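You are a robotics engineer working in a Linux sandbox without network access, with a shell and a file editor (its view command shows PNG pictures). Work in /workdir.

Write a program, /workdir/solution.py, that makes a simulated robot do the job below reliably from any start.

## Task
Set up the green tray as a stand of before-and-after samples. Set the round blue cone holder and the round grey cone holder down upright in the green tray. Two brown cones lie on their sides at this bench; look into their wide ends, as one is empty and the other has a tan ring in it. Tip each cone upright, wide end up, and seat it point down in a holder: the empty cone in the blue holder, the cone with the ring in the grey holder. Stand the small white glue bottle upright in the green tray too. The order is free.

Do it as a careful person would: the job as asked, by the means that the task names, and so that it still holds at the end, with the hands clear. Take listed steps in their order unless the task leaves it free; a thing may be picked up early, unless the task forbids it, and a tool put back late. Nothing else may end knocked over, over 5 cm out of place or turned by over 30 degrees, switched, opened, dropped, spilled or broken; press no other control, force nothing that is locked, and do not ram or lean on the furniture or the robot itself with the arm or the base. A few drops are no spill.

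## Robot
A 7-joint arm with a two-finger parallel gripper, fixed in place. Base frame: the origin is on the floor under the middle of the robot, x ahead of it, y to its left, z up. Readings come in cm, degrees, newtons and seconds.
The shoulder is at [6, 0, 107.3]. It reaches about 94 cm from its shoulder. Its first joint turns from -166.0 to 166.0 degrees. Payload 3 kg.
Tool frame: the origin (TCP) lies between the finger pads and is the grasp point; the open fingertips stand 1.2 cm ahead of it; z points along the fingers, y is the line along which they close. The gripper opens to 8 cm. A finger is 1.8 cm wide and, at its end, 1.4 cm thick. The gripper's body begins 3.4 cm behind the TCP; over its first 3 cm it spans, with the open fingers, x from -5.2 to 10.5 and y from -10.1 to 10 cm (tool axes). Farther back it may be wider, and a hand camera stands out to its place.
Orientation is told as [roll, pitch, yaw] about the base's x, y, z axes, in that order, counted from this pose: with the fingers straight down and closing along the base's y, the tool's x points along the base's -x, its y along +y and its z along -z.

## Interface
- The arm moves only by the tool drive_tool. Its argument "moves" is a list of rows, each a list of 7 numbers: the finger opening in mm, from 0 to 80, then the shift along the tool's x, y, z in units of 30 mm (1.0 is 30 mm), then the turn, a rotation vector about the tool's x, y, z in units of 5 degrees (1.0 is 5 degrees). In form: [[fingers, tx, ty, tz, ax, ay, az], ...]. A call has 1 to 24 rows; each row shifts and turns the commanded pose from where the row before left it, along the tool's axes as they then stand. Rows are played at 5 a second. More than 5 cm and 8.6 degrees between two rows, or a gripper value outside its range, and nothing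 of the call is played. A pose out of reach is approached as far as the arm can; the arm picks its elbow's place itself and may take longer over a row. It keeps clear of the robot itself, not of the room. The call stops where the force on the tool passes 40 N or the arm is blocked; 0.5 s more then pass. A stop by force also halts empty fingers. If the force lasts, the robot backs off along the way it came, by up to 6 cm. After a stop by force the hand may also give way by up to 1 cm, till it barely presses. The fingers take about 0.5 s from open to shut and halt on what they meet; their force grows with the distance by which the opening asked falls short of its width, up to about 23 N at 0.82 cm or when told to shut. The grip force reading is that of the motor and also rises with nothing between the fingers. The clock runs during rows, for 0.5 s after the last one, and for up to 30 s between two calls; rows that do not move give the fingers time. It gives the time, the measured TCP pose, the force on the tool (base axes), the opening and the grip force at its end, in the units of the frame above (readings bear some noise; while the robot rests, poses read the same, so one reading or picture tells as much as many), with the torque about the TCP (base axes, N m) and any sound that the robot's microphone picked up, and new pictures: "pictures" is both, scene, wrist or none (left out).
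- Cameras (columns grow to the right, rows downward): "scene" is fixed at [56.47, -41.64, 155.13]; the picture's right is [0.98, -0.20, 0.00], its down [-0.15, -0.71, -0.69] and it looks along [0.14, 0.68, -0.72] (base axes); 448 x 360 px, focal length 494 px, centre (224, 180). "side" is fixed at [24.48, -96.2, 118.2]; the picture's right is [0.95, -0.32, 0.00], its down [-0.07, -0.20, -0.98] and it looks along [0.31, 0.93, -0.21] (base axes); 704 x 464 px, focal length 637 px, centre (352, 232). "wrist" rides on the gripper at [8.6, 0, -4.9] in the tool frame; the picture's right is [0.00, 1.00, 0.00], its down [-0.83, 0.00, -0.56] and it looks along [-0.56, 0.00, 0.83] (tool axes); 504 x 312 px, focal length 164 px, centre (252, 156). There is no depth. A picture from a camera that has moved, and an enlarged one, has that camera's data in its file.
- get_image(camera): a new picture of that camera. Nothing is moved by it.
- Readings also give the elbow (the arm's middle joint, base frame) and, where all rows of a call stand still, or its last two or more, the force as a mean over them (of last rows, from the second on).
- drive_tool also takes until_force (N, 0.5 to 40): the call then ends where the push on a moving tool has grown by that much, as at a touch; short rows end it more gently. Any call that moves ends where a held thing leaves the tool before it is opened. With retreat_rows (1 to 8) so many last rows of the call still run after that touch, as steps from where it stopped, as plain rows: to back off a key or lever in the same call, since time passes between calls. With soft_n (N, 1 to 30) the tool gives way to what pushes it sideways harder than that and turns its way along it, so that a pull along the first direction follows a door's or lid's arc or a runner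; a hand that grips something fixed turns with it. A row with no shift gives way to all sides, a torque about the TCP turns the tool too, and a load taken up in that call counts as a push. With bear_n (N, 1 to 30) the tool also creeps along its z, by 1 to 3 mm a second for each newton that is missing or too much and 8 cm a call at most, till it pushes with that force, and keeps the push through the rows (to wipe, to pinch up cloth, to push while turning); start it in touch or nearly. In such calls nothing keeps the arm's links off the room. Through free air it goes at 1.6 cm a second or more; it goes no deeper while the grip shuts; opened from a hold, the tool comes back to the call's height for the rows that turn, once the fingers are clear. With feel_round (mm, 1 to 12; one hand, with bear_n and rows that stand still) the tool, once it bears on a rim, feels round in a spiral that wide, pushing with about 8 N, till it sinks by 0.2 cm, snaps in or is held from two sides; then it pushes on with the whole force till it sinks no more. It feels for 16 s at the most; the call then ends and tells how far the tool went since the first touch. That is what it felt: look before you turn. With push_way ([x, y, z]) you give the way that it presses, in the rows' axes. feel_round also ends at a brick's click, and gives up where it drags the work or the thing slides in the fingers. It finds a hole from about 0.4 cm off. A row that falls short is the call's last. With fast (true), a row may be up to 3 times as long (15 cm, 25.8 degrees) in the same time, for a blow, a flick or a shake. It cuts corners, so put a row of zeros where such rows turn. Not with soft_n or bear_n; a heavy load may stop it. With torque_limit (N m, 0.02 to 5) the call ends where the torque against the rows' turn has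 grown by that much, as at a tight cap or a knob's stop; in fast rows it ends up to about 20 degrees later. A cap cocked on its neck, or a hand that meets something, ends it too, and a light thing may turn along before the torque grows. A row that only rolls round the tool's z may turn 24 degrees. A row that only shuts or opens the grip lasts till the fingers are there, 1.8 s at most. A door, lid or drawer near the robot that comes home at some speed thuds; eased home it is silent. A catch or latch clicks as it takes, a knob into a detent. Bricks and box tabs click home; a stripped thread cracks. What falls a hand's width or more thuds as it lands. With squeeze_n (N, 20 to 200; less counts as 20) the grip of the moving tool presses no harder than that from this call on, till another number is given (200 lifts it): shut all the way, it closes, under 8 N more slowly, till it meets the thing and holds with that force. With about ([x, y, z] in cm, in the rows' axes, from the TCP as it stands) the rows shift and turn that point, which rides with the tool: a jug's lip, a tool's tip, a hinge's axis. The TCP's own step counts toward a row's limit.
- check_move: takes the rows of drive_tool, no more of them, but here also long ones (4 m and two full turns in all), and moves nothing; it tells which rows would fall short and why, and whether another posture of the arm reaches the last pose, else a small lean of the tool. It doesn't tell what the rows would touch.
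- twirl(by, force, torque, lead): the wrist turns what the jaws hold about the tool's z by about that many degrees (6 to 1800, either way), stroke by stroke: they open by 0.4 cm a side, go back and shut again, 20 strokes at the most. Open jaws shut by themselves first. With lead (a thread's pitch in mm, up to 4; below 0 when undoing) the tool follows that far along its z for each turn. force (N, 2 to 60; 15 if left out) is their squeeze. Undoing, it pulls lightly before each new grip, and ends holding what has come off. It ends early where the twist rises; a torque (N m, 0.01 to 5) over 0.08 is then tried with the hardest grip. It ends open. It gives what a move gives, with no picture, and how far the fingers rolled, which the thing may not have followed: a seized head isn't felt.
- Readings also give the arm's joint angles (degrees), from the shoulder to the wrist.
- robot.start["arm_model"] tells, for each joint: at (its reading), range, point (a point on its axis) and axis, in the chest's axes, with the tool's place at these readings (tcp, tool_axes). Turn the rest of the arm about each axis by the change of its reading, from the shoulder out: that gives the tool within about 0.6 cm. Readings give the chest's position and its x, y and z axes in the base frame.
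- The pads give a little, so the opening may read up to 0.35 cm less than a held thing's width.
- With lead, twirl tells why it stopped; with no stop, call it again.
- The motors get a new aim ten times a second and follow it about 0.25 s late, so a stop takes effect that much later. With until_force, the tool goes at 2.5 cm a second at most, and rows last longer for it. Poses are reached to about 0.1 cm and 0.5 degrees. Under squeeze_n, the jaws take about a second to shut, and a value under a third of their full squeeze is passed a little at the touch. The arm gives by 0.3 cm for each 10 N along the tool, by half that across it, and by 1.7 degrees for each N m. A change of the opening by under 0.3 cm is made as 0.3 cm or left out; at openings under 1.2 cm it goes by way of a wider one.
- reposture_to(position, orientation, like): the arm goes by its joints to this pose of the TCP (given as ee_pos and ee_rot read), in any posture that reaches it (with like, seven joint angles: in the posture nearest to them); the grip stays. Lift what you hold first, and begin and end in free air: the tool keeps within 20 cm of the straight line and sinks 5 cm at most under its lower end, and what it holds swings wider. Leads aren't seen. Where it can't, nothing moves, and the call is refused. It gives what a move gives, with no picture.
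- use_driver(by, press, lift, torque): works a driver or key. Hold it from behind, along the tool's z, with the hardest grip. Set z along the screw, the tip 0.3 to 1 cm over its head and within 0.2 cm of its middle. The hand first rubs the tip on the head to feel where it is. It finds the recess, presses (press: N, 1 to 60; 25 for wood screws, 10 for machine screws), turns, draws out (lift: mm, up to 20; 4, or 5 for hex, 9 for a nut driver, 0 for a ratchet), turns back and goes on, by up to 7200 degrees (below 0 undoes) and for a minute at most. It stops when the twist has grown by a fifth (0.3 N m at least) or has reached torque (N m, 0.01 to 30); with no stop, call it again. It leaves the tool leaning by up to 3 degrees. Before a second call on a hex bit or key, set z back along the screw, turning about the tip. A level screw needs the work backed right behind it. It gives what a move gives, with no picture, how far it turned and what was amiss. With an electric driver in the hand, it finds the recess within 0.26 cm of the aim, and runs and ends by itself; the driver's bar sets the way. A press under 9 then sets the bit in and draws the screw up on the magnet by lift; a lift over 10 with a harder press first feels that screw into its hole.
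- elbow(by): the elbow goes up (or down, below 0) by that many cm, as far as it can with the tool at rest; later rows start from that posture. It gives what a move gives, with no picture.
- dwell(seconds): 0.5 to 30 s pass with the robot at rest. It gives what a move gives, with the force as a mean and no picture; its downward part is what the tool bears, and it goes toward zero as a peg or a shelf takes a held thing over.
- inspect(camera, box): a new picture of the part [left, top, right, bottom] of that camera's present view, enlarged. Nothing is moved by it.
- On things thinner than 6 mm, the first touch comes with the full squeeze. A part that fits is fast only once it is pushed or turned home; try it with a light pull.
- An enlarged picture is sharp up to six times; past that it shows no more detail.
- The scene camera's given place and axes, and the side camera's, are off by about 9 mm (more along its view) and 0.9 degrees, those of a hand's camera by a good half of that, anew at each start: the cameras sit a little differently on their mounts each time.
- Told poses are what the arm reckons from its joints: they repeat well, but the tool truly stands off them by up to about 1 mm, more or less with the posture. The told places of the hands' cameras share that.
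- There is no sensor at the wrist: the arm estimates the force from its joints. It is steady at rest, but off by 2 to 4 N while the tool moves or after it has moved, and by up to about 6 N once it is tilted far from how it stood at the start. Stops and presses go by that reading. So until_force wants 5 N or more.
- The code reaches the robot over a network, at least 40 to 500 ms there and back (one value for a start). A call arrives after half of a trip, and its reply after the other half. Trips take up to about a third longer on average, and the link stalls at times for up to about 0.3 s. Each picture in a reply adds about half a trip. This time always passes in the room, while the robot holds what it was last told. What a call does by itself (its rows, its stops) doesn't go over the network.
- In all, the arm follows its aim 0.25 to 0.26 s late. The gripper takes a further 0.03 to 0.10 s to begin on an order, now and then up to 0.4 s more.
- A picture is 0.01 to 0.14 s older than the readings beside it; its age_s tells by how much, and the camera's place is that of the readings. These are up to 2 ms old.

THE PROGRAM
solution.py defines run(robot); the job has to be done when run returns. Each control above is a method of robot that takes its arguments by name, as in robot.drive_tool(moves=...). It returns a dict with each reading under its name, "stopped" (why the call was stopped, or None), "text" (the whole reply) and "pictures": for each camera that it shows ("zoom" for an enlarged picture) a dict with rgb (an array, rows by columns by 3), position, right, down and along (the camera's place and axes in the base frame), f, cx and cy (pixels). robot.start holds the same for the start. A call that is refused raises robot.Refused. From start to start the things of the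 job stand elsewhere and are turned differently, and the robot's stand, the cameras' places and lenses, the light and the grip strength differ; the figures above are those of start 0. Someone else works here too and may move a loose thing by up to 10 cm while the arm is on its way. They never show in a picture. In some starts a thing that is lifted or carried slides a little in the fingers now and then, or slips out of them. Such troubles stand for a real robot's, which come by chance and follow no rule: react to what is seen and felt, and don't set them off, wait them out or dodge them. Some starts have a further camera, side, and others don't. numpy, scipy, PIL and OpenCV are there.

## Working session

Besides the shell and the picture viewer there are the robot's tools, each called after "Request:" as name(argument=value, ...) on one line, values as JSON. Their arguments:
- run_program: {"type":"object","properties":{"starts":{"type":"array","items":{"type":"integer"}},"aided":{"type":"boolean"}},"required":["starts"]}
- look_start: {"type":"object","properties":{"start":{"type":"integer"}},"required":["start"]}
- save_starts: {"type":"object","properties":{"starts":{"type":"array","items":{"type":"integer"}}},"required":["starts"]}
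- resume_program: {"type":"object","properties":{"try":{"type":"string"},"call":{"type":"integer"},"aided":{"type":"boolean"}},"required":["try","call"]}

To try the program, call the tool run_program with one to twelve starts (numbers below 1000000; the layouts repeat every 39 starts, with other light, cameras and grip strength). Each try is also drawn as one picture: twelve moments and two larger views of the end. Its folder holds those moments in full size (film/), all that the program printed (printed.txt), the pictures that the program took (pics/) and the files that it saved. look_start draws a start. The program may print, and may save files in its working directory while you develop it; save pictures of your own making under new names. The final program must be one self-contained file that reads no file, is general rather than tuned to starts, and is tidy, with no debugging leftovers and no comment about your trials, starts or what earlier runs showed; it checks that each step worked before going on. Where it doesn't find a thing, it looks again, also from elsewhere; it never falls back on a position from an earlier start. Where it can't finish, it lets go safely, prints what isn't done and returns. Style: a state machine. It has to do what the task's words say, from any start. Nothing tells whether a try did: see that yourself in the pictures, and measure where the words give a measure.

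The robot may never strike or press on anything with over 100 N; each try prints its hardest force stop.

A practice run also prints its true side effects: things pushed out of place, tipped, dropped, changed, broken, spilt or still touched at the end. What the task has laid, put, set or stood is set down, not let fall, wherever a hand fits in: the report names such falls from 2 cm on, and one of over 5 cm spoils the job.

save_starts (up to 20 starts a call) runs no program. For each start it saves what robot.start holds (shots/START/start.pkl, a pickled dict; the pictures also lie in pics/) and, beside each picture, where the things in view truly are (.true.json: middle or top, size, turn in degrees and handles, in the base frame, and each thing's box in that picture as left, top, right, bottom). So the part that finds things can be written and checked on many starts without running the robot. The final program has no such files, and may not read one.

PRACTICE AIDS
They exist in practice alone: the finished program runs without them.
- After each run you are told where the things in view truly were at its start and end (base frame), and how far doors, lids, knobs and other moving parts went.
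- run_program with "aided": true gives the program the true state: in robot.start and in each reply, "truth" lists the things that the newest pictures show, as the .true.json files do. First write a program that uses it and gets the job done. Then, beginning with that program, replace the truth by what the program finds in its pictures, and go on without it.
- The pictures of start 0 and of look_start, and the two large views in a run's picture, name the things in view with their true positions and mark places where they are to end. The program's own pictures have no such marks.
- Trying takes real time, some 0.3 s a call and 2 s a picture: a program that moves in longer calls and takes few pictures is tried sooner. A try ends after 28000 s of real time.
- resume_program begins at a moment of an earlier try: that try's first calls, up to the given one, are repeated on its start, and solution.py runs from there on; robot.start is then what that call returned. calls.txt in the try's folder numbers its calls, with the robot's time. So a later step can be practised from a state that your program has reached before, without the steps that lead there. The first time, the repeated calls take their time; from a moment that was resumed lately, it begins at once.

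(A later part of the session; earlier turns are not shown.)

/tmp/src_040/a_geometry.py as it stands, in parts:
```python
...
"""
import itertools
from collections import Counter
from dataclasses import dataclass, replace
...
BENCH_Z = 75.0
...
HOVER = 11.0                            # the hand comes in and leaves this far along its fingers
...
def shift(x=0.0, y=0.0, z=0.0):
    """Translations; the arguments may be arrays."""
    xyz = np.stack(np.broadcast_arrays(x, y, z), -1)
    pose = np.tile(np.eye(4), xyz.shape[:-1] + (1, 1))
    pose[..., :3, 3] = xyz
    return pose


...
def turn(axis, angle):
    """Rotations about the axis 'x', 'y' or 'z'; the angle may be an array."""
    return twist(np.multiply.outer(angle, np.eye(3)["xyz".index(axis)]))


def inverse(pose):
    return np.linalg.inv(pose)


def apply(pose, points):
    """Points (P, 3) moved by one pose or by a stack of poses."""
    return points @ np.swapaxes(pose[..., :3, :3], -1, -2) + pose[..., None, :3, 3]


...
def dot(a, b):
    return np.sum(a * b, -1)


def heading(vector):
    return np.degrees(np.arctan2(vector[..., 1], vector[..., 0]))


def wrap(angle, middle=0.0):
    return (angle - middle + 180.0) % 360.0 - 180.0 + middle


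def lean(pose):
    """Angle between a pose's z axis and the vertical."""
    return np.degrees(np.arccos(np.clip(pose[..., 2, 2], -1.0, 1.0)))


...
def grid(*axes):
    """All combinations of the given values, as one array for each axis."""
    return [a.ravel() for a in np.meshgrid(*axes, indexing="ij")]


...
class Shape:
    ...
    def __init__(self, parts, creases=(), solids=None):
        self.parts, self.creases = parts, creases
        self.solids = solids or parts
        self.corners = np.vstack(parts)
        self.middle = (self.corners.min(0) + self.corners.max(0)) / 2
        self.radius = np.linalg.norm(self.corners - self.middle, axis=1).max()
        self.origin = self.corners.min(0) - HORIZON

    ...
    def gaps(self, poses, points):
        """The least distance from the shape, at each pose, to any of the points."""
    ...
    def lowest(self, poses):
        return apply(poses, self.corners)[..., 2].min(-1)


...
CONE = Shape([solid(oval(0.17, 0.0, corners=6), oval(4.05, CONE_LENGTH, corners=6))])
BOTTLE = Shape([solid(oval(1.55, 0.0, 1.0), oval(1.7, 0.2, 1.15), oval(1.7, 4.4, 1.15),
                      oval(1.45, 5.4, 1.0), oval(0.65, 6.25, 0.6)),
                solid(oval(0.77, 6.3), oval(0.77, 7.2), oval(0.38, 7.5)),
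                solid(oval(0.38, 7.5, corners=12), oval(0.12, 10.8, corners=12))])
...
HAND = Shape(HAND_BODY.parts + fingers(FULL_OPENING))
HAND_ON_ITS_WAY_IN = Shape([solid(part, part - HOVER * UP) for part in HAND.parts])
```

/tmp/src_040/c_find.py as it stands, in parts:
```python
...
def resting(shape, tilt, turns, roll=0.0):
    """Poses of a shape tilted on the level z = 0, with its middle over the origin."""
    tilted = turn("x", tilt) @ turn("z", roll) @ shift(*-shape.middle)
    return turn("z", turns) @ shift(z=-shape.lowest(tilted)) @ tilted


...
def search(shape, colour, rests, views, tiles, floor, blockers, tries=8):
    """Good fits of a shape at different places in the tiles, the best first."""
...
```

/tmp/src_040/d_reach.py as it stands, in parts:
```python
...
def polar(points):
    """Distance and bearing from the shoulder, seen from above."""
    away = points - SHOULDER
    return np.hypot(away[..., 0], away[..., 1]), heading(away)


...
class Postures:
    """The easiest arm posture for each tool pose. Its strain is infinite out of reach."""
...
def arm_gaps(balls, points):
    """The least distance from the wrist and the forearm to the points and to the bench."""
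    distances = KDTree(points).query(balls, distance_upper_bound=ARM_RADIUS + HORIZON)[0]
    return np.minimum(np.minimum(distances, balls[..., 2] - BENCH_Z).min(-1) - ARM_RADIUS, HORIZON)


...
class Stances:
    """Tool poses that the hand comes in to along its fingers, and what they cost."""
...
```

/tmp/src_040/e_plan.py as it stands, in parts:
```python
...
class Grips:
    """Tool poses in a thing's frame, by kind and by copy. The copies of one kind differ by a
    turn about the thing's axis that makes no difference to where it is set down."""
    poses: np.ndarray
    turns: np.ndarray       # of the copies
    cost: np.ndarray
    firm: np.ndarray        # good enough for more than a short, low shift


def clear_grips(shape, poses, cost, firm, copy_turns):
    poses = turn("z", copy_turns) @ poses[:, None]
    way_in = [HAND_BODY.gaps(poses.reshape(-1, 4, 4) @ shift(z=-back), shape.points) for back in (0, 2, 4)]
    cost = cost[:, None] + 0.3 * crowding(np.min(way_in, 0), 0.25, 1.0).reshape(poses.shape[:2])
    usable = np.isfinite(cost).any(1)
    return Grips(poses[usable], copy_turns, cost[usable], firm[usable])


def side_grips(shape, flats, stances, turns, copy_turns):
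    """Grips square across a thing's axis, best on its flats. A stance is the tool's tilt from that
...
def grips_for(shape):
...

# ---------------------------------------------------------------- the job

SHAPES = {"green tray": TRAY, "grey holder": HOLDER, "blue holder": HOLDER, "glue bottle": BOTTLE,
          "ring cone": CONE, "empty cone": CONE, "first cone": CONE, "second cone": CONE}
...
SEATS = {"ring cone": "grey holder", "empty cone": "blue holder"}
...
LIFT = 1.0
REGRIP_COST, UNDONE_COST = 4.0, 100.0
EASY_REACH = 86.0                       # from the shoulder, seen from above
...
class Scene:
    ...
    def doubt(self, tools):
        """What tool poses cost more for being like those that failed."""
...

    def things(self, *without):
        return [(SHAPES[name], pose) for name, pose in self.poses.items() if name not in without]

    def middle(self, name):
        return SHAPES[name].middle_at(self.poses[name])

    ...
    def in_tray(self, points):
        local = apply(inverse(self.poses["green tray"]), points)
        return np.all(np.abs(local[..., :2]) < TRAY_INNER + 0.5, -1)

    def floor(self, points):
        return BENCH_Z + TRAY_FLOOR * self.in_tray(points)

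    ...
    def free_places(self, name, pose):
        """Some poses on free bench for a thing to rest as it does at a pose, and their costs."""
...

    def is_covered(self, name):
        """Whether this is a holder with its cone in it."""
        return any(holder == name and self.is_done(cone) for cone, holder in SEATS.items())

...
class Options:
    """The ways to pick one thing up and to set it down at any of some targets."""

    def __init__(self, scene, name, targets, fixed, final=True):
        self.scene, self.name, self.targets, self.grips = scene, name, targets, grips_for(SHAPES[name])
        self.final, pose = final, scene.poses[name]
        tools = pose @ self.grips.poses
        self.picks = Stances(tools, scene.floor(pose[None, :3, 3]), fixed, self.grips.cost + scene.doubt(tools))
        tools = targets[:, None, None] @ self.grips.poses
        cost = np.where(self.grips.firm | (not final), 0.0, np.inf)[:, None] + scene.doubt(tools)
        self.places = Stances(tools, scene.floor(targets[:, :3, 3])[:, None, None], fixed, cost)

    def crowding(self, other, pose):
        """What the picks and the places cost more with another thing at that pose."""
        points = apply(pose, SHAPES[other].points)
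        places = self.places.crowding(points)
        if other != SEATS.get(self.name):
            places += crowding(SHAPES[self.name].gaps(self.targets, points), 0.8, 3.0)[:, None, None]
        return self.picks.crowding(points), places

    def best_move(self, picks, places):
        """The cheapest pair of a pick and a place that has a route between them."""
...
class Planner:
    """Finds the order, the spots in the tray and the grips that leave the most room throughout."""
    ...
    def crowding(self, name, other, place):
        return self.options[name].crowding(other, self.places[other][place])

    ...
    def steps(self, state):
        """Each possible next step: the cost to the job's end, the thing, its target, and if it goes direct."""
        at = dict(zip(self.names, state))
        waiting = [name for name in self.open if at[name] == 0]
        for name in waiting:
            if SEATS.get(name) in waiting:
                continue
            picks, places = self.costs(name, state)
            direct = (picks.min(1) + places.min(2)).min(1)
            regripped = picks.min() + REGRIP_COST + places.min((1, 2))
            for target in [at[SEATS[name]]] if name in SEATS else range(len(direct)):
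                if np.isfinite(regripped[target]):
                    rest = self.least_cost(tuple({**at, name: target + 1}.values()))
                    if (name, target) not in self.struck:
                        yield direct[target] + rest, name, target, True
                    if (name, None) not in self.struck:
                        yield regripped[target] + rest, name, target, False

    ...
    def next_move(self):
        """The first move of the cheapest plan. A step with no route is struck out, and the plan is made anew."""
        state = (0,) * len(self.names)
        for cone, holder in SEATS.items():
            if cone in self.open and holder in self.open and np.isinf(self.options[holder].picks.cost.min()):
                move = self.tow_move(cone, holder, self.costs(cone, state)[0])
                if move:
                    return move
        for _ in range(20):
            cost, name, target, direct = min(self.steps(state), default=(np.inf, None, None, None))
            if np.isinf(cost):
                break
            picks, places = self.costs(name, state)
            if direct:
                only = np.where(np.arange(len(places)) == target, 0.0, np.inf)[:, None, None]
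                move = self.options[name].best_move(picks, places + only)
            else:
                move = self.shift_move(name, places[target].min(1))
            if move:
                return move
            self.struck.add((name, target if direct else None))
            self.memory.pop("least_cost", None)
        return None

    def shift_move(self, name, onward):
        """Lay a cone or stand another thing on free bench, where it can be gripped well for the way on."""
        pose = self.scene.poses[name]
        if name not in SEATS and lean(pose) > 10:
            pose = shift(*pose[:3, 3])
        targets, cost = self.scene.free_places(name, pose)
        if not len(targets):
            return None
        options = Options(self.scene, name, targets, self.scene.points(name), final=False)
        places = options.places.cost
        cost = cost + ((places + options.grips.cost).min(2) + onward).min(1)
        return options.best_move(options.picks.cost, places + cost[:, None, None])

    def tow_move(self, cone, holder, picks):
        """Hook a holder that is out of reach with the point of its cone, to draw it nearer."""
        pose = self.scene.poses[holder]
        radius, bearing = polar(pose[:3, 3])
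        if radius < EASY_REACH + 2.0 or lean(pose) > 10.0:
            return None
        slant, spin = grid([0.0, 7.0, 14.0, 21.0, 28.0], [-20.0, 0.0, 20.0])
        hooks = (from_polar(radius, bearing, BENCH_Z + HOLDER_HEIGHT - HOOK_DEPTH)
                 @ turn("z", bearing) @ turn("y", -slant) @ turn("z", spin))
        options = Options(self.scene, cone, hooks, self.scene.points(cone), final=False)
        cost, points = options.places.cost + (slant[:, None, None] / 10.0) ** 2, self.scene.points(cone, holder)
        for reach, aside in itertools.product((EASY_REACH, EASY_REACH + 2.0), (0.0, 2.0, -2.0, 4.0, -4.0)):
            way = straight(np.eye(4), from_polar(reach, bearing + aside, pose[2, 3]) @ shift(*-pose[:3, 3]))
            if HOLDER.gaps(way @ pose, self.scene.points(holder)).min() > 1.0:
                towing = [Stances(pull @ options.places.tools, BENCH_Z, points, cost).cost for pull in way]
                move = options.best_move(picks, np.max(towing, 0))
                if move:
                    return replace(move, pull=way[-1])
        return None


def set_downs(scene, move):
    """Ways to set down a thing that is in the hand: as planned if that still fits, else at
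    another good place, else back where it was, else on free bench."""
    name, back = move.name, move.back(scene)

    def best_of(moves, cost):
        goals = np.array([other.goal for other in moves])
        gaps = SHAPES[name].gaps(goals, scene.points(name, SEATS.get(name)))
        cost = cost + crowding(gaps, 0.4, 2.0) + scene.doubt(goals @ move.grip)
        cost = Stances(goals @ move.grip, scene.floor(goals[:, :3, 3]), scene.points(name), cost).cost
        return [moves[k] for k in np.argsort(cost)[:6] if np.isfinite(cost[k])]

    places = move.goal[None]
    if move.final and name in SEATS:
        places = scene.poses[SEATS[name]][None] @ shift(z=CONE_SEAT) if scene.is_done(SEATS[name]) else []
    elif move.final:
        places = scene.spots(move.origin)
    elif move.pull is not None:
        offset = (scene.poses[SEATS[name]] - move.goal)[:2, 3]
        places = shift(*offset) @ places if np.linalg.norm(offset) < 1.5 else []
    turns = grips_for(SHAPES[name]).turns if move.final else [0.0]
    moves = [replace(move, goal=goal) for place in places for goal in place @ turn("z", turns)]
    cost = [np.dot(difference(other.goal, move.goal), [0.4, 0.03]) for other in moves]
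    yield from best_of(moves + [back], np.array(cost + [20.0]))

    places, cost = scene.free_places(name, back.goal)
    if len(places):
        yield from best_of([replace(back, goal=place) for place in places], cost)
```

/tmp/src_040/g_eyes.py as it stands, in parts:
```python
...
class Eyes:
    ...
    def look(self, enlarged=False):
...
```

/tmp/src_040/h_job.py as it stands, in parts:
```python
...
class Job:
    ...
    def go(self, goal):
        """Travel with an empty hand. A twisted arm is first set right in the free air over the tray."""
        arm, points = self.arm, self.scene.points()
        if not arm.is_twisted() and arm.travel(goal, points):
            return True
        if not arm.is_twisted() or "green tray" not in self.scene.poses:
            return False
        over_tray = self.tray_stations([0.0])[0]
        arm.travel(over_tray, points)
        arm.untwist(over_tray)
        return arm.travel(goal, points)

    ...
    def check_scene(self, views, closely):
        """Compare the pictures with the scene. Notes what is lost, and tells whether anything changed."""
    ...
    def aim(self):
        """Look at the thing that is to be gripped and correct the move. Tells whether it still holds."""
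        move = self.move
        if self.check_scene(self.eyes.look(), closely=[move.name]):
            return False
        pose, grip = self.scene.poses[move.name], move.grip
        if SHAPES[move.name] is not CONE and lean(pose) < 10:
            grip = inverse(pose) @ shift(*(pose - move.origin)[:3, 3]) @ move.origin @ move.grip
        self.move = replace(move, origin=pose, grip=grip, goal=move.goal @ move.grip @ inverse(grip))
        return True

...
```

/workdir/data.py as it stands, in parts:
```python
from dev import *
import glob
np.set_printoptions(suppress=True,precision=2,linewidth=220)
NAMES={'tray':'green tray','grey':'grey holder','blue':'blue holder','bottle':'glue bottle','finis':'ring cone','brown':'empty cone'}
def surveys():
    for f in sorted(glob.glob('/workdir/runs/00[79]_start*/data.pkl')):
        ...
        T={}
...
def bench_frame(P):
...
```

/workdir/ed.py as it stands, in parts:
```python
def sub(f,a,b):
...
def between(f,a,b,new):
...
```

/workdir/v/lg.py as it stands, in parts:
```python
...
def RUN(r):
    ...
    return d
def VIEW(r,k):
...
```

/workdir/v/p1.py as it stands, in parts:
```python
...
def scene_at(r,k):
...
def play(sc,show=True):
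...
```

```bash
cd /workdir && cat > v/slips.py <<'E'
import glob,re,collections
tot=collections.Counter(); sl=collections.Counter(); out=collections.Counter(); rows=[]
for f in sorted(glob.glob('/workdir/runs/0[1-9]*_start*/dev.txt')):
    run=f.split('/')[3]
    if int(run[:3])<17: continue
    cur=None; ev=[]; seq=[]
    for l in open(f):
        m=re.match(r'plan +-> APPROACH.*?(glue bottle|\w+ holder|\w+ cone) final=(\d) \| (.*?) \|',l)
        if m: name=m.group(1).split()[1]; pick=m.group(3)
        m=re.match(r'grasp +-> CARRY +t=(\d+).*op ([\d.]+)',l)
        if m:
            op=float(m.group(2)); kind=name+('-cap' if name=='bottle' and op<1.8 else ''); cur=dict(kind=kind,op=op,pick=pick,ev=[],t=int(m.group(1))); seq.append(cur)
        if cur is None: continue
        m=re.match(r' +slid ([\d.]+) ([\d.]+)',l)
        if m: cur['ev'].append('slid%s/%s'%m.groups())
        if 'left the tool' in l: cur['ev'].append('OUT(row%s)'%re.search(r'row (\d+)',l).group(1))
        if re.match(r'carry +-> (CARRY|PLACE)',l): cur['ev'].append('c%s'%re.search(r'op ([\d.]+)',l).group(1))
    for c in seq:
        tot[c['kind']]+=1; sl[c['kind']]+=any(e.startswith('slid') for e in c['ev']); out[c['kind']]+=any(e.startswith('OUT') for e in c['ev'])
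    if any(e[0] in 'sO' for c in seq for e in c['ev']):
        print(run,' | '.join('%s %.2f %s'%(c['kind'],c['op'],' '.join(e for e in c['ev'])) if any(e[0] in 'sO' for e in c['ev']) else c['kind'] for c in seq))
print(tot,sl,out,sep='\n')
E
python v/slips.py | cut -c1-330; grep -l "slipped" runs/0{26,33,38}_start*/printed.txt | xargs grep slipped
```

```text
017_start10 holder 5.19 slid0.09/0.8 c5.19 c5.19 | cone | cone | cone | holder 5.66 slid0.13/1.9 c5.66 c5.66 | bottle 2.22 slid0.40/2.0 OUT(row5) | bottle 2.07 slid0.31/0.8 c2.03 slid0.33/6.2 c2.03 c2.03 | cone
017_start20 holder 5.17 slid1.08/7.0 c5.17 slid0.63/0.2 c5.17 | cone 6.97 c6.96 slid0.90/4.7 c6.96 c6.96 | bottle 2.95 OUT(row6) | bottle | holder 5.92 c5.92 slid0.60/6.8 c5.87 c5.87 | cone 6.95 c6.91 slid0.55/2.9 c6.91
017_start21 holder | cone | bottle | holder | cone 6.95 slid0.78/4.5 c6.95 c6.95
017_start22 holder | cone | bottle-cap 1.50 slid1.56/10.5 c1.47 c1.47 | bottle | holder | cone
017_start24 holder | cone | bottle-cap 1.52 slid2.93/16.0 c1.48 slid0.33/0.8 c1.48 | bottle | holder | cone
017_start25 holder 5.18 slid0.02/7.3 c5.18 c5.18 | cone | bottle-cap 1.34 slid0.35/8.6 c1.34 c1.34 | bottle | holder 5.40 slid0.43/1.1 c5.40 c5.40 | cone 6.96 c6.94 slid0.85/4.6 c6.94 | cone
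017_start28 holder 5.20 OUT(row4) | holder | cone | bottle 2.07 c2.05 slid0.27/1.0 c2.05 | holder 5.22 OUT(row6) | holder | cone
018_start10 holder 5.73 slid0.08/0.0 c5.66 c5.66 | cone | holder | holder 5.26 slid0.43/0.0 c5.23 c5.23 | bottle-cap 1.44 slid0.28/0.6 c1.44 c1.44 | cone 6.94 c6.90 slid0.92/6.1 c6.90 c6.90
018_start24 holder | cone | holder | cone | bottle 2.84 slid0.09/0.3 c2.84 c2.84 | bottle-cap
018_start25 bottle-cap 1.44 OUT(row14) | holder | cone | bottle-cap | holder | cone 6.96 c6.94 slid0.61/3.4 c6.94 c6.94 c6.94 c6.94 c6.94 c6.94 | cone 6.97 c6.96 slid0.50/2.6 c6.96
018_start29 holder | cone | bottle 2.46 slid0.25/1.0 c2.46 c2.46 | holder | holder | cone
018_start30 holder | holder | cone | bottle-cap | cone 6.96 c6.96 slid0.10/0.8 c6.96
018_start32 holder 5.19 slid0.51/0.0 c5.19 c5.19 | holder | cone 6.99 c6.86 slid1.99/11.1 c6.86 c6.86 | cone 6.99 c6.96 slid0.44/2.1 c6.96 | bottle-cap 1.40 slid0.42/0.4 OUT(row12) | bottle-cap 1.44 slid0.42/0.1 c1.44 c1.44
018_start33 holder | holder | cone | bottle-cap 1.50 slid0.63/0.7 c1.50 c1.50 | cone
018_start4 holder | cone | holder 5.74 c5.74 slid0.14/0.0 c5.74 | bottle-cap 1.42 c1.39 slid0.76/0.5 c1.39 | bottle-cap 1.49 slid0.55/1.4 c1.46 slid0.61/0.2 c1.46 | cone 6.96 c6.96 slid0.45/2.3 c6.96
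018_start7 holder | cone | holder | bottle-cap 1.43 c1.43 slid0.35/0.1 c1.43 | cone
019_start0 holder | cone | holder | bottle-cap 1.44 c1.44 slid0.14/0.1 c1.44 | cone 7.00 c7.00 slid0.29/1.4 c7.00
019_start1 holder | cone 6.99 c6.98 slid0.69/3.6 c6.98 c6.98 c6.98 c6.98 c6.98 c6.98 | holder | bottle-cap | cone
019_start10 bottle-cap 1.44 slid0.17/0.7 c1.44 c1.44 | holder | cone | holder 5.30 c5.26 slid0.10/0.0 c5.26 | cone | cone 6.98 slid0.39/2.1 c6.98 | cone 6.98 slid0.19/0.5 c6.90 slid1.20/6.3 c6.90 c6.90
019_start34 holder | cone | holder 5.20 slid0.20/0.0 c5.19 c5.19 | bottle-cap | cone
019_start38 holder 5.18 OUT(row5) | holder | cone | holder 5.18 slid0.46/0.0 c5.18 c5.18 | holder | bottle-cap 1.48 slid0.65/0.2 c1.48 c1.48 | cone 6.95 c6.95 slid0.72/4.1 c6.95
019_start9 holder 5.25 OUT(row4) | holder | cone | cone | bottle-cap 1.42 slid0.43/1.1 c1.42 c1.42 | holder 5.19 slid0.36/0.0 c5.19 c5.19 | holder 5.83 OUT(row5) | holder 5.77 c5.39 slid0.25/0.0 c5.39 | cone 6.96 c6.93 slid0.52/3.0 c6.93
021_start119 holder | cone | holder | bottle-cap 1.46 OUT(row9) | bottle-cap 1.46 OUT(row4) | bottle-cap | cone
021_start120 holder | cone | bottle-cap 1.42 slid0.83/0.3 c1.45 slid0.96/2.2 c1.45 | holder 5.19 OUT(row5) | holder | cone
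021_start122 holder | cone | holder | bottle-cap 1.41 slid0.23/0.2 c1.41 c1.41 | cone
021_start125 holder 5.21 OUT(row4) | holder | cone | bottle-cap | holder 5.24 slid0.69/0.0 c5.21 slid0.59/0.0 c5.21 | holder | cone 6.99 c6.99 slid0.48/2.5 c6.99
021_start129 holder 5.21 c5.21 slid0.21/0.0 c5.21 | cone | holder | bottle-cap | cone
021_start130 holder 5.82 c5.82 slid0.09/0.0 c5.82 | cone | holder | bottle-cap 1.43 slid1.59/1.3 OUT(row14) | bottle-cap
021_start132 holder | cone | bottle-cap 1.44 slid0.59/0.5 c1.44 c1.44 | holder | holder | cone
021_start134 holder 5.21 c5.21 slid0.11/0.0 c5.21 | cone | bottle-cap | holder | cone
022_start130 holder 5.98 OUT(row4) | holder | cone | holder | bottle-cap 1.46 slid0.49/0.3 c1.46 slid0.51/0.2 c1.46 | cone
022_start202 holder | cone | holder | bottle-cap | cone 6.99 c6.97 slid0.77/4.1 c6.97
022_start203 holder | cone | bottle-cap 1.46 slid0.19/0.5 c1.46 c1.46 | holder 5.24 slid0.92/0.0 c5.24 c5.24 | holder | cone
022_start210 holder | cone | bottle-cap 1.48 c1.44 slid0.37/0.3 c1.48 | holder 5.19 slid0.49/0.0 c5.19 c5.19 | holder | cone
022_start211 holder | cone | bottle-cap | holder 5.19 slid0.50/0.0 c5.19 c5.19 | cone
022_start213 holder | cone | holder | bottle-cap 1.44 slid0.36/0.3 c1.41 c1.41 | holder | cone
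022_start218 holder | cone | bottle 3.00 slid0.30/0.0 c2.94 c2.94 | holder 5.18 slid0.97/0.0 c5.18 c5.18 | holder 5.94 OUT(row5) | holder | cone
022_start219 holder | cone 6.98 c6.98 slid0.56/3.0 c6.98 | holder | cone | bottle | bottle-cap 1.44 slid0.50/0.0 c1.44 c1.44
022_start221 bottle-cap 1.42 slid0.18/0.1 c1.42 c1.40 | holder | cone | holder | cone
022_start224 holder | cone | bottle | holder 5.24 slid0.87/0.0 c5.24 c5.24 | holder | cone
022_start225 holder | cone | holder | bottle-cap 1.46 slid1.39/1.6 c1.46 c1.46 | cone
023_start29 cone | holder 5.79 slid0.10/0.0 c5.76 c5.76 | cone | holder | bottle-cap 1.50 slid0.36/0.8 c1.50 c1.50 | cone
024_start38 cone 6.95 c6.95 slid0.88/4.9 c6.95 c6.95 | holder | cone | holder 5.18 OUT(row5) | holder | bottle-cap 1.48 slid0.55/0.5 c1.44 c1.44 | cone
024_start47 cone 6.96 c6.93 slid0.53/2.8 slid1.33/7.6 c6.93 | holder | cone | bottle-cap 1.44 c1.41 slid0.88/1.0 c1.41
025_start47 cone 6.96 slid0.21/0.9 c6.96 slid1.25/7.0 c6.93 c6.93 | holder | cone | holder | bottle-cap 1.44 c1.44 slid0.36/1.0 c1.44 | cone
025_start77 cone 6.97 c6.97 slid1.54/9.5 c6.97 c6.97 | holder | cone 7.00 slid0.27/1.0 c7.00 c7.00 | holder | cone | bottle-cap
031_start315 holder | cone | bottle-cap 1.46 c1.44 slid0.67/1.6 c1.44 | holder | cone
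031_start322 holder | cone 6.99 c6.99 slid0.37/2.1 c6.99 | holder 5.25 OUT(row4) c0.00 | holder 5.74 OUT(row4) c0.00 | holder | bottle-cap 1.48 slid0.30/0.6 c1.44 slid0.30/0.6 c1.44 | cone
032_start2 holder | cone | holder | bottle-cap 1.43 c1.43 slid0.50/0.5 c1.43 | cone
032_start3 holder | cone | bottle-cap 1.40 c1.40 slid0.64/2.0 c1.40 | holder | cone
034_start333 holder | cone | bottle 3.04 slid0.36/1.0 c3.04 c3.04 | holder | cone
037_start1 holder | bottle-cap 1.41 slid0.51/0.6 c1.41 c1.41 | cone 6.98 c6.98 slid0.55/2.6 c6.98 | holder | cone 6.96 c6.93 slid0.80/4.6 c6.93 c6.93 c6.93 c6.93 c6.93
037_start224 holder 5.34 slid0.64/0.0 c5.31 c5.31 | cone | bottle 2.46 slid0.09/0.5 c2.46 c2.46 | holder | holder | cone
037_start333 holder | cone | holder | cone | bottle-cap 1.48 slid0.42/0.3 c1.48 c1.48
039_start337 holder | cone 6.99 c6.99 c6.95 OUT(row4) | bottle-cap | bottle-cap 1.44 OUT(row4) c0.00 | bottle-cap 1.41 c1.41 slid0.64/0.0 c1.41 | bottle-cap | holder
039_start346 holder | cone 6.99 slid0.28/0.9 c6.99 c6.99 | holder | bottle-cap | cone 6.99 c6.96 slid0.93/5.0 c6.96
040_start348 holder 5.18 slid0.91/0.0 c5.18 slid0.21/0.0 c5.18 | cone | holder | bottle-cap 1.50 slid0.57/0.7 OUT(row4) c0.00 | bottle-cap 1.47 slid0.76/1.1 OUT(row9) c0.00 | bottle-cap 1.47 slid0.22/0.6 OUT(row11) c0.00 | holder | cone
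040_start349 holder | cone | bottle-cap 1.44 slid0.36/0.4 c1.40 slid0.54/0.2 c1.40 | holder 5.26 OUT(row4) c0.00 | holder | cone 6.98 c6.98 slid0.78/4.1 c6.98 c6.98
040_start350 holder | cone 6.97 c6.95 slid0.68/3.2 c6.95 | holder | bottle-cap 1.45 OUT(row5) c0.00 | holder | cone 6.95 c6.88 slid1.51/8.8 c6.85 c6.85
040_start351 holder | cone | bottle-cap 1.45 slid0.22/0.6 c1.45 c1.45 | holder | cone
040_start352 holder 5.78 OUT(row4) c0.53 | holder | bottle-cap 1.45 slid0.76/0.2 c1.45 c1.45 | cone | holder | cone 7.00 c6.83 slid1.90/10.9 OUT(row6) c1.62
040_start354 holder | cone | bottle-cap 1.43 slid1.14/1.7 c1.43 slid0.23/0.2 c1.43 | holder | cone
040_start355 holder 5.81 c5.81 slid0.10/0.0 c5.81 | cone | holder | bottle-cap 1.46 c1.42 slid0.82/1.0 c1.42 | cone 6.97 c6.94 slid0.76/4.1 c6.94
040_start357 holder | cone | holder | bottle-cap 1.45 c1.45 slid0.07/0.2 c1.45 | cone
Counter({'holder': 218, 'cone': 198, 'bottle-cap': 87, 'bottle': 22})
Counter({'bottle-cap': 45, 'cone': 35, 'holder': 28, 'bottle': 8})
Counter({'holder': 14, 'bottle-cap': 10, 'cone': 2, 'bottle': 2})
runs/026_start315/printed.txt:The glue bottle slipped out of the fingers.
runs/026_start322/printed.txt:The glue bottle slipped out of the fingers.
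runs/033_start326/printed.txt:The blue holder slipped out of the fingers.
runs/038_start337/printed.txt:The glue bottle slipped out of the fingers.
```

```bash
cd /workdir/v && cat > c1.py <<'E'
from lg import *
r='040:352'; d=RUN(r)
ims=[]
for k in (36,37,38,39,40,41):
    v=VIEW(r,k); im=v.rgb[:,:,::-1].copy(); cv2.putText(im,str(k)+d['log'][k]['state'],(5,20),0,0.6,(255,255,255),2); ims.append(im)
cv2.imwrite('a.png',np.vstack([np.hstack(ims[:3]),np.hstack(ims[3:])]))
E
export OMP_NUM_THREADS=1 OPENBLAS_NUM_THREADS=1; python c1.py; cat p9.py
```

```text
from p1 import *
rng=np.random.default_rng(int(sys.argv[1])); res=[]
for r in sys.argv[2:]:
    d=RUN(r); k=next(k for k,x in enumerate(d['log']) if x['state']=='approach' and x['move']['name']=='glue bottle')
    for i in range(7):
        sc=scene_at(r,k); o=sc.poses['glue bottle'][:3,3]; t=sc.middle('green tray')
        while True:
            f=rng.uniform(0,1.05); p=o+(t-o)*f+rng.normal(0,2,3); p[2]=sc.floor(p[None])[0]
            pose=shift(*p)@resting(BOTTLE,90.0,rng.uniform(0,360))
            if BOTTLE.gaps(pose[None],sc.points('glue bottle'))[0]>0.2: break
        sc.poses['glue bottle']=pose; it=sc.in_tray(p[None])[0]
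        pk=Planner(sc).options['glue bottle'].picks.cost.min()
        print(r,'tray' if it else 'bench','r%.0f hd%.0f pick %.1f'%(polar(p)[0],wrap(heading(pose[:3,2])-polar(p)[1]),pk),play(sc,False),flush=True)
```

View /workdir/v/a.png

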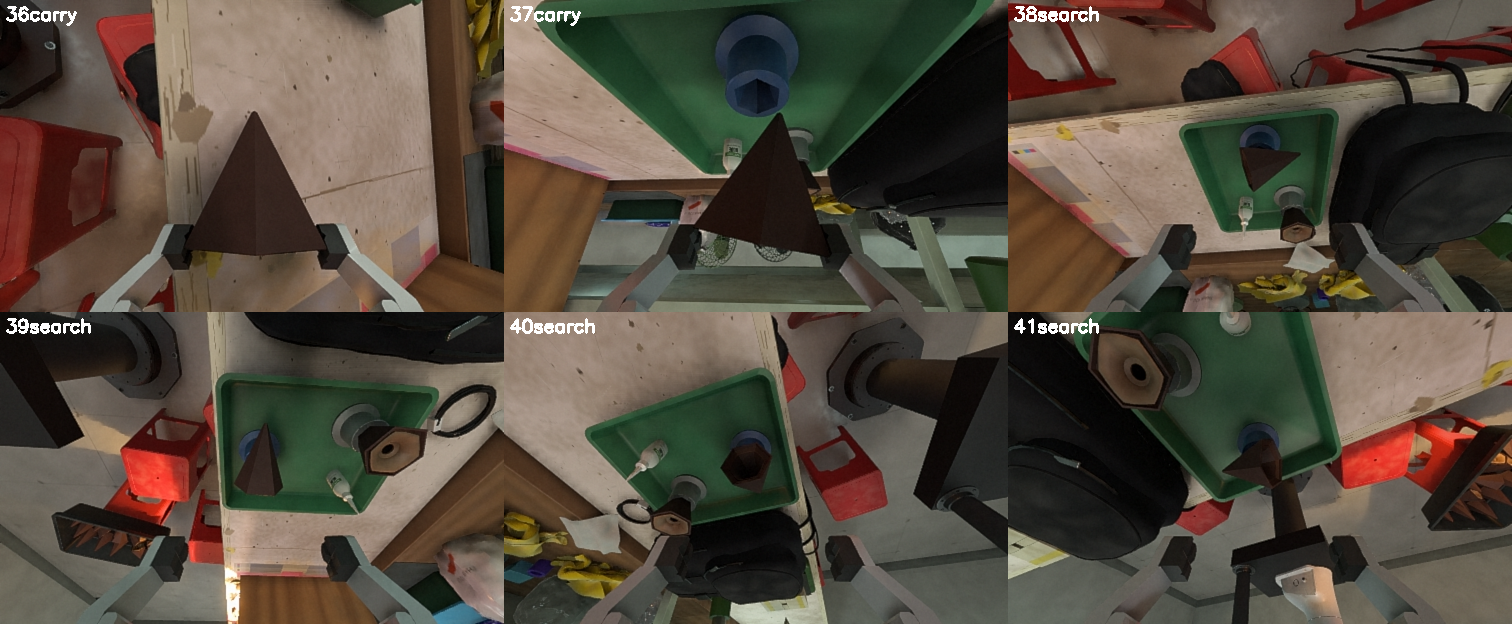

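```bash
cd /workdir && python - <<'E'
from ed import *
sub('a_geometry.py','import itertools\n','import copy\nimport itertools\n')
sub('e_plan.py','''# ---------------------------------------------------------------- the job
''','''@cache
def lying_grips():
    """Grips from above across the body of a bottle that lies on its side, leaning either way along it."""
    stances = [(tilt, 3.0, 0.47) for tilt in range(45, 136, 15)]
    return side_grips(BOTTLE, 2, stances, [-90.0], np.zeros(1))


# ---------------------------------------------------------------- the job
''')
sub('e_plan.py','''    def things(self, *without):''','''    def supposing(self, name, pose):
        """The scene as it would be with a thing at another pose."""
        scene = copy.copy(self)
        scene.poses = {**self.poses, name: pose}
        return scene

    def things(self, *without):''')
sub('e_plan.py','''    def __init__(self, scene, name, targets, fixed, final=True):
        self.scene, self.name, self.targets, self.grips = scene, name, targets, grips_for(SHAPES[name])
        self.final, pose = final, scene.poses[name]
''','''    def __init__(self, scene, name, targets, fixed, final=True, grips=None):
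        self.scene, self.name, self.targets, self.final = scene, name, targets, final
        self.grips, pose = grips or grips_for(SHAPES[name]), scene.poses[name]
''')
sub('e_plan.py','''            regripped = picks.min() + REGRIP_COST + places.min((1, 2))
''','''            first_pick = min(picks.min(), RELAY_COST) if self.scene.is_lying_bottle(name) else picks.min()
            regripped = first_pick + REGRIP_COST + places.min((1, 2))
''')
sub('e_plan.py','REGRIP_COST, UNDONE_COST = 4.0, 100.0','REGRIP_COST, RELAY_COST, UNDONE_COST = 4.0, 12.0, 100.0')
sub('e_plan.py','''    def is_covered(self, name):''','''    def is_lying_bottle(self, name):
        return SHAPES[name] is BOTTLE and lean(self.poses[name]) > 45

    def is_covered(self, name):''')
sub('e_plan.py','''                move = self.shift_move(name, places[target].min(1))
''','''                move = shift_move(self.scene, name, places[target].min(1)) or relay_move(self.scene, name)
''')
between('e_plan.py','''    def shift_move(self, name, onward):''','''    def tow_move(''','')
sub('e_plan.py','''def set_downs(scene, move):''','''def shift_move(scene, name, onward=0.0):
    """Lay a cone or stand another thing on free bench, where it can be gripped well for the way on."""
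    pose = scene.poses[name]
    if name not in SEATS and lean(pose) > 10:
        pose = shift(*pose[:3, 3])
    targets, cost = scene.free_places(name, pose)
    if not len(targets):
        return None
    options = Options(scene, name, targets, scene.points(name), final=False)
    places = options.places.cost
    cost = cost + ((places + options.grips.cost).min(2) + onward).min(1)
    return options.best_move(options.picks.cost, places + cost[:, None, None])


def relay_move(scene, name):
    """Lay a toppled bottle down anew, nearer and turned so that it can be stood up from there.
    The fingers may come down askew to it, since they turn it square as they shut."""
    if not scene.is_lying_bottle(name):
        return None
    pose, points = scene.poses[name], scene.points(name)
    targets, cost = scene.free_places(name, pose)
    if not len(targets):
        return None
    grips = grips_for(BOTTLE)
    cost += Stances(targets[:, None, None] @ grips.poses, BENCH_Z, points, grips.cost).cost.min((1, 2))
    for skew in (0.0, 20.0, -20.0, 40.0, -40.0):
        squared = pose @ shift(z=3.0) @ turn("y", skew) @ shift(z=-3.0)
        options = Options(scene.supposing(name, squared), name, targets, points, False, lying_grips())
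        picks = options.picks.cost + options.picks.crowding(apply(pose, BOTTLE.points))
        for _ in range(4):
            move = options.best_move(picks, options.places.cost + cost[:, None, None])
            if move is None:
                break
            if shift_move(scene.supposing(name, move.goal), name):
                return move
            cost += 2.0 * (dot(targets[:, :3, 2], move.goal[:3, 2]) > 0.95)
    return None


def set_downs(scene, move):''')
between('h_job.py','''        move = self.move
        if self.check_scene(self.eyes.look(), closely=[move.name]):''','''        return True

    def grasp''','''        move, before = self.move, self.scene.poses[self.move.name]
        if self.check_scene(self.eyes.look(), closely=[move.name]):
            return False
        pose, grip = self.scene.poses[move.name] @ inverse(before) @ move.origin, move.grip
        if SHAPES[move.name] is not CONE and lean(pose) < 10:
            grip = inverse(pose) @ shift(*(pose - move.origin)[:3, 3]) @ move.origin @ move.grip
        self.move = replace(move, origin=pose, grip=grip, goal=move.goal @ move.grip @ inverse(grip))
''')
E
bash mk.sh; cd v; cat > p9.py <<'E'
from p1 import *
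import time
rng=np.random.default_rng(int(sys.argv[1])); res=[]
for r in sys.argv[2:]:
    d=RUN(r); k=next(k for k,x in enumerate(d['log']) if x['state']=='approach' and x['move']['name']=='glue bottle')
    for i in range(5):
        sc=scene_at(r,k); o=sc.poses['glue bottle'][:3,3]; t=sc.middle('green tray')
        while True:
            f=rng.uniform(0,1.05)*(i>=3); p=o+(t-o)*f+rng.normal(0,4,3); p[2]=sc.floor(p[None])[0]
            pose=shift(*p)@resting(BOTTLE,90.0,rng.uniform(0,360))
            if BOTTLE.gaps(pose[None],sc.points('glue bottle'))[0]>0.2: break
        sc.poses['glue bottle']=pose; it=sc.in_tray(p[None])[0]; t0=time.time(); gap=KDTree(sc.points('glue bottle')).query(p)[0]
        pk=Planner(sc).options['glue bottle'].picks.cost.min(); o,left=play(sc,False)
        print(r,i,'tray' if it else 'bench','r%.0f hd%.0f gap%.0f pick %.1f'%(polar(p)[0],wrap(heading(pose[:3,2])-polar(p)[1]),gap,pk),' '.join(x for x in o if 'glue' in x),'LEFT %s'%left if left else 'ok','%.0fs'%(time.time()-t0),flush=True)
E
export OMP_NUM_THREADS=1 OPENBLAS_NUM_THREADS=1
(python p9.py 1 040:348 040:349 040:350 040:351 > /tmp/o1 2>&1 & python p9.py 2 040:352 040:353 040:354 040:356 > /tmp/o2 2>&1; wait); cat /tmp/o1 /tmp/o2
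```

```text
040:348 0 bench r89 hd-29 gap7 pick inf glue* glue* glue ok 42s
040:348 1 bench r87 hd-135 gap12 pick 11.0 glue* glue ok 7s
040:348 2 bench r85 hd-31 gap8 pick inf glue* glue* glue ok 19s
040:348 3 bench r72 hd71 gap7 pick 6.2 glue* glue* glue ok 19s
040:348 4 bench r84 hd21 gap12 pick inf glue* glue* glue ok 15s
040:349 0 bench r91 hd158 gap8 pick inf  LEFT ['glue bottle'] 20s
040:349 1 bench r89 hd-157 gap10 pick inf  LEFT ['glue bottle'] 21s
040:349 2 bench r89 hd-26 gap5 pick inf glue* glue* glue ok 27s
040:349 3 bench r73 hd101 gap6 pick 9.6 glue* glue* glue ok 21s
040:349 4 bench r77 hd-62 gap7 pick 8.1 glue* glue ok 8s
040:350 0 bench r82 hd111 gap9 pick 8.0 glue* glue ok 7s
040:350 1 bench r82 hd27 gap7 pick inf glue* glue* glue ok 19s
040:350 2 bench r84 hd29 gap2 pick inf  LEFT ['glue bottle'] 17s
040:350 3 bench r67 hd-38 gap4 pick 6.2 glue* glue ok 9s
040:350 4 bench r83 hd37 gap10 pick inf glue* glue* glue ok 20s
040:351 0 bench r89 hd-41 gap6 pick inf glue* glue* glue ok 16s
040:351 1 bench r87 hd-152 gap7 pick inf  LEFT ['glue bottle'] 12s
040:351 2 bench r82 hd92 gap9 pick inf glue* glue* glue ok 18s
040:351 3 bench r80 hd-108 gap5 pick 6.0 glue* glue ok 11s
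040:351 4 tray r60 hd21 gap3 pick inf  LEFT ['glue bottle'] 12s
040:352 0 bench r88 hd65 gap12 pick inf glue* glue* glue ok 29s
040:352 1 bench r93 hd84 gap12 pick inf  LEFT ['glue bottle'] 16s
040:352 2 bench r89 hd1 gap13 pick inf glue* glue* glue ok 18s
040:352 3 bench r90 hd76 gap6 pick inf  LEFT ['glue bottle'] 16s
040:352 4 tray r75 hd-33 gap7 pick inf glue* glue* glue ok 19s
040:353 0 bench r84 hd-71 gap10 pick inf glue* glue* glue ok 14s
040:353 1 bench r76 hd153 gap7 pick 6.2 glue* glue ok 6s
040:353 2 bench r82 hd-136 gap15 pick 6.0 glue* glue ok 5s
040:353 3 bench r74 hd-50 gap10 pick 6.7 glue* glue ok 5s
040:353 4 bench r76 hd11 gap9 pick inf glue* glue* glue ok 13s
040:354 0 bench r86 hd90 gap8 pick inf  LEFT ['glue bottle'] 14s
040:354 1 bench r86 hd13 gap9 pick inf glue* glue* glue ok 14s
040:354 2 bench r88 hd-77 gap8 pick inf glue* glue* glue ok 14s
040:354 3 bench r70 hd175 gap8 pick inf glue* glue* glue ok 15s
040:354 4 bench r69 hd-177 gap5 pick inf  LEFT ['glue bottle'] 17s
040:356 0 bench r82 hd126 gap8 pick 5.8 glue* glue ok 4s
040:356 1 bench r82 hd164 gap8 pick 6.1 glue* glue ok 4s
040:356 2 bench r86 hd-91 gap4 pick inf  LEFT ['glue bottle'] 6s
040:356 3 bench r72 hd60 gap11 pick inf glue* glue* glue ok 9s
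040:356 4 bench r70 hd-25 gap8 pick 10.5 glue* glue ok 5s
```

```bash
cd /workdir/v; cat > p11.py <<'E'
from p1 import *
import time
def cases(seed,runs):
  rng=np.random.default_rng(seed)
  for r in runs:
    d=RUN(r); k=next(k for k,x in enumerate(d['log']) if x['state']=='approach' and x['move']['name']=='glue bottle')
    for i in range(5):
        sc=scene_at(r,k); o=sc.poses['glue bottle'][:3,3]; t=sc.middle('green tray')
        while True:
            f=rng.uniform(0,1.05)*(i>=3); p=o+(t-o)*f+rng.normal(0,4,3); p[2]=sc.floor(p[None])[0]
            pose=shift(*p)@resting(BOTTLE,90.0,rng.uniform(0,360))
            if BOTTLE.gaps(pose[None],sc.points('glue bottle'))[0]>0.2: break
        sc.poses['glue bottle']=pose; yield '%s/%d'%(r[4:],i),sc
def allcases(): return dict(itertools.chain(cases(1,['040:348','040:349','040:350','040:351']),cases(2,['040:352','040:353','040:354','040:356'])))
if __name__=='__main__':
  C=allcases(); name='glue bottle'
  print([round(180-lean(resting(BOTTLE,90.,0.)@g[0])) for g in lying_grips().poses])
  for c in sys.argv[1:]:
    sc=C[c]; play(sc,False); pose=sc.poses[name]; points=sc.points(name); print(c,polar(sc.middle(name)),wrap(heading(pose[:3,2])-polar(pose[:3,3])[1]))
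    for skew in (0,20,-20,40,-40):
        sq=pose@shift(z=3.0)@turn('y',skew)@shift(z=-3.0); tools=sq@lying_grips().poses[:,0]
        st=Postures(tools).strain; g=HAND_ON_ITS_WAY_IN.gaps(tools,points); own=HAND_ON_ITS_WAY_IN.gaps(tools,apply(pose,BOTTLE.points)); low=HAND.lowest(tools)-sc.floor(pose[None,:3,3]); ag=arm_gaps(Postures(tools).balls,points)
        bk=Postures(tools@shift(z=-HOVER)).strain
        print('  ',skew,' '.join('%d:[s%.1f g%.1f o%.1f l%.1f a%.1f b%.1f]'%(k,st[k],g[k],own[k],low[k],ag[k],bk[k]) for k in range(len(tools)) if st[k]<20 and low[k]>0))
E
export OMP_NUM_THREADS=1 OPENBLAS_NUM_THREADS=1
python p11.py 349/0 349/1 351/1 352/1 352/3 354/0 356/2 354/4 | cut -c1-260
```

```text
[45, 30, 30, 15, 15, 0, 0, 15, 15, 30, 30, 45, 45]
349/0 (np.float64(90.74864939986233), np.float64(52.67643153327384)) 159.33192970093427
   0 
   20 
   -20 
   40 
   -40 
349/1 (np.float64(89.38057068885396), np.float64(53.68056187846818)) -158.0529200645484
   0 
   20 
   -20 
   40 
   -40 
351/1 (np.float64(86.9144203221792), np.float64(4.821913969976648)) -153.564805539205
   0 
   20 
   -20 
   40 
   -40 
352/1 (np.float64(92.84836453013685), np.float64(62.21887676030093)) 87.78868931418617
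   0 
   20 
   -20 
   40 
   -40 
352/3 (np.float64(89.69996779120125), np.float64(65.54858396557798)) 79.84568130898833
   0 
   20 
   -20 
   40 
   -40 
354/0 (np.float64(85.85680516911732), np.float64(8.112409032281207)) 93.93817108594402
   0 
   20 
   -20 
   40 
   -40 12:[s5.9 g-2.8 o0.8 l0.3 a3.0 b0.7]
356/2 (np.float64(86.27435768933874), np.float64(1.747865257584466)) -94.17961848515849
   0 
   20 
   -20 
   40 
   -40 
354/4 (np.float64(68.71086560456874), np.float64(23.85863670348092)) -177.41089432580387
   0 1:[s0.2 g-1.0 o1.4 l0.3 a-1.2 b0.2] 2:[s0.0 g-1.2 o1.1 l0.0 a-1.5 b0.0] 3:[s0.2 g-0.6 o2.2 l0.3 a2.7 b0.2] 4:[s0.0 g-0.7 o2.2 l0.3 a2.6 b0.0] 5:[s0.2 g-0.7 o2.2 l0.4 a3.0 b0.2] 6:[s0.0 g-0.7 o2.2 l0.4 a3.0 b0.0] 7:[s0.3 g-0.8 o2.2 l0.3 a3.0 b0.7] 8:[s0.0 
   20 1:[s1.0 g-0.8 o1.2 l0.3 a1.6 b0.9] 2:[s0.5 g-0.9 o1.3 l0.0 a-0.1 b0.4] 3:[s1.2 g-0.6 o1.6 l0.3 a3.0 b1.2] 4:[s0.0 g-0.5 o1.4 l0.3 a3.0 b0.0] 5:[s0.9 g-0.6 o1.6 l0.4 a3.0 b0.9] 6:[s0.0 g-0.6 o1.4 l0.4 a3.0 b0.0] 7:[s0.8 g-0.6 o1.6 l0.3 a3.0 b0.8] 8:[s0.0 
   -20 1:[s0.5 g-1.2 o1.2 l0.3 a-2.4 b0.4] 2:[s0.5 g-1.3 o1.3 l0.0 a-2.3 b0.4] 3:[s0.2 g-0.7 o1.4 l0.3 a2.6 b0.2] 4:[s0.1 g-0.8 o1.6 l0.3 a2.7 b0.1] 5:[s0.2 g-1.0 o1.4 l0.4 a3.0 b0.2] 6:[s0.1 g-0.9 o1.6 l0.4 a3.0 b0.1] 7:[s0.3 g-0.8 o1.5 l0.3 a3.0 b0.4] 8:[s0.
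   40 1:[s0.7 g-1.1 o1.1 l0.3 a3.0 b0.6] 2:[s0.5 g-1.1 o0.9 l0.0 a2.2 b0.4] 3:[s1.3 g-0.7 o1.1 l0.3 a3.0 b1.5] 4:[s0.1 g-0.8 o0.9 l0.3 a3.0 b0.1] 5:[s3.6 g-0.7 o1.1 l0.4 a3.0 b4.0] 6:[s0.0 g-0.7 o0.9 l0.4 a3.0 b0.0] 7:[s3.2 g-1.2 o1.1 l0.3 a3.0 b4.7] 8:[s0.0 g
   -40 1:[s0.6 g-1.1 o0.9 l0.3 a-1.7 b0.5] 2:[s0.7 g-1.1 o0.8 l0.0 a-2.0 b0.6] 3:[s0.1 g-0.7 o0.9 l0.3 a2.6 b0.1] 4:[s0.2 g-0.9 o0.8 l0.3 a2.6 b0.2] 5:[s0.1 g-0.2 o0.9 l0.4 a3.0 b0.1] 6:[s0.1 g-0.2 o0.8 l0.4 a3.0 b0.1] 7:[s0.2 g-0.1 o0.9 l0.3 a3.0 b0.3] 8:[s0.
```

```bash
cd /workdir && python - <<'E'
from ed import *
between('e_plan.py','''@cache
def lying_grips():''','''# ---------------------------------------------------------------- the job''','''@cache
def lying_grips():
    """Grips from above across a bottle that lies on its side, leaning either way along it."""
    stances = list(itertools.product(range(45, 136, 9), (1.4, 3.0, 4.4, 6.9), (0.5,)))
    return side_grips(BOTTLE, 2, stances, [-90.0], np.zeros(1))


''')
sub('e_plan.py','''    firm: np.ndarray        # good enough for more than a short, low shift
''','''    firm: np.ndarray        # good enough for more than a short, low shift

    def only(self, kinds):
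        return Grips(self.poses[kinds], self.turns, self.cost[kinds], self.firm[kinds])
''')
sub('e_plan.py','''    usable = np.isfinite(cost).any(1)
    return Grips(poses[usable], copy_turns, cost[usable], firm[usable])
''','''    return Grips(poses, copy_turns, cost, firm).only(np.isfinite(cost).any(1))
''')
between('e_plan.py','''    grips = grips_for(BOTTLE)
    cost += Stances''','''def set_downs''','''    onward, grips = grips_for(BOTTLE), lying_grips()
    cost += Stances(targets[:, None, None] @ onward.poses, BENCH_Z, points, onward.cost).cost.min((1, 2))
    kinds, skews = grid(np.arange(len(grips.poses)), [0.0, 20.0, -20.0, 40.0, -40.0])
    tools = pose @ grips.poses[kinds, 0]
    tools[:, :3, :3] = (turn("z", skews) @ tools)[:, :3, :3]
    picks = grips.cost[kinds, 0] + (skews / 20.0) ** 2 + scene.doubt(tools)
    picks = Stances(tools, scene.floor(pose[None, :3, 3]), scene.points(), picks).cost
    for k in np.argsort(picks)[:min(10, np.isfinite(picks).sum())]:
        squared = scene.supposing(name, tools[k] @ inverse(grips.poses[kinds[k], 0]))
        options = Options(squared, name, targets, points, False, grips.only([kinds[k]]))
        move = options.best_move(options.picks.cost, options.places.cost + cost[:, None, None])
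        if move and shift_move(scene.supposing(name, move.goal), name):
            return move
        if move:
            cost += 2.0 * (dot(targets[:, :3, 2], move.goal[:3, 2]) > 0.95)
    return None


''')
E
bash mk.sh; cd v; export OMP_NUM_THREADS=1 OPENBLAS_NUM_THREADS=1
(python p9.py 1 040:348 040:349 040:350 040:351 > /tmp/o1 2>&1 & python p9.py 2 040:352 040:353 040:354 040:356 > /tmp/o2 2>&1; wait); cat /tmp/o1 /tmp/o2 | grep -c ok;  cat /tmp/o1 /tmp/o2 | grep -v " ok"
```

```text
34
040:349 0 bench r91 hd158 gap8 pick inf  LEFT ['glue bottle'] 15s
040:351 4 tray r60 hd21 gap3 pick inf  LEFT ['glue bottle'] 6s
040:352 1 bench r93 hd84 gap12 pick inf  LEFT ['glue bottle'] 10s
040:352 3 bench r90 hd76 gap6 pick inf  LEFT ['glue bottle'] 11s
040:354 4 bench r69 hd-177 gap5 pick inf  LEFT ['glue bottle'] 10s
040:356 2 bench r86 hd-91 gap4 pick inf  LEFT ['glue bottle'] 3s
```

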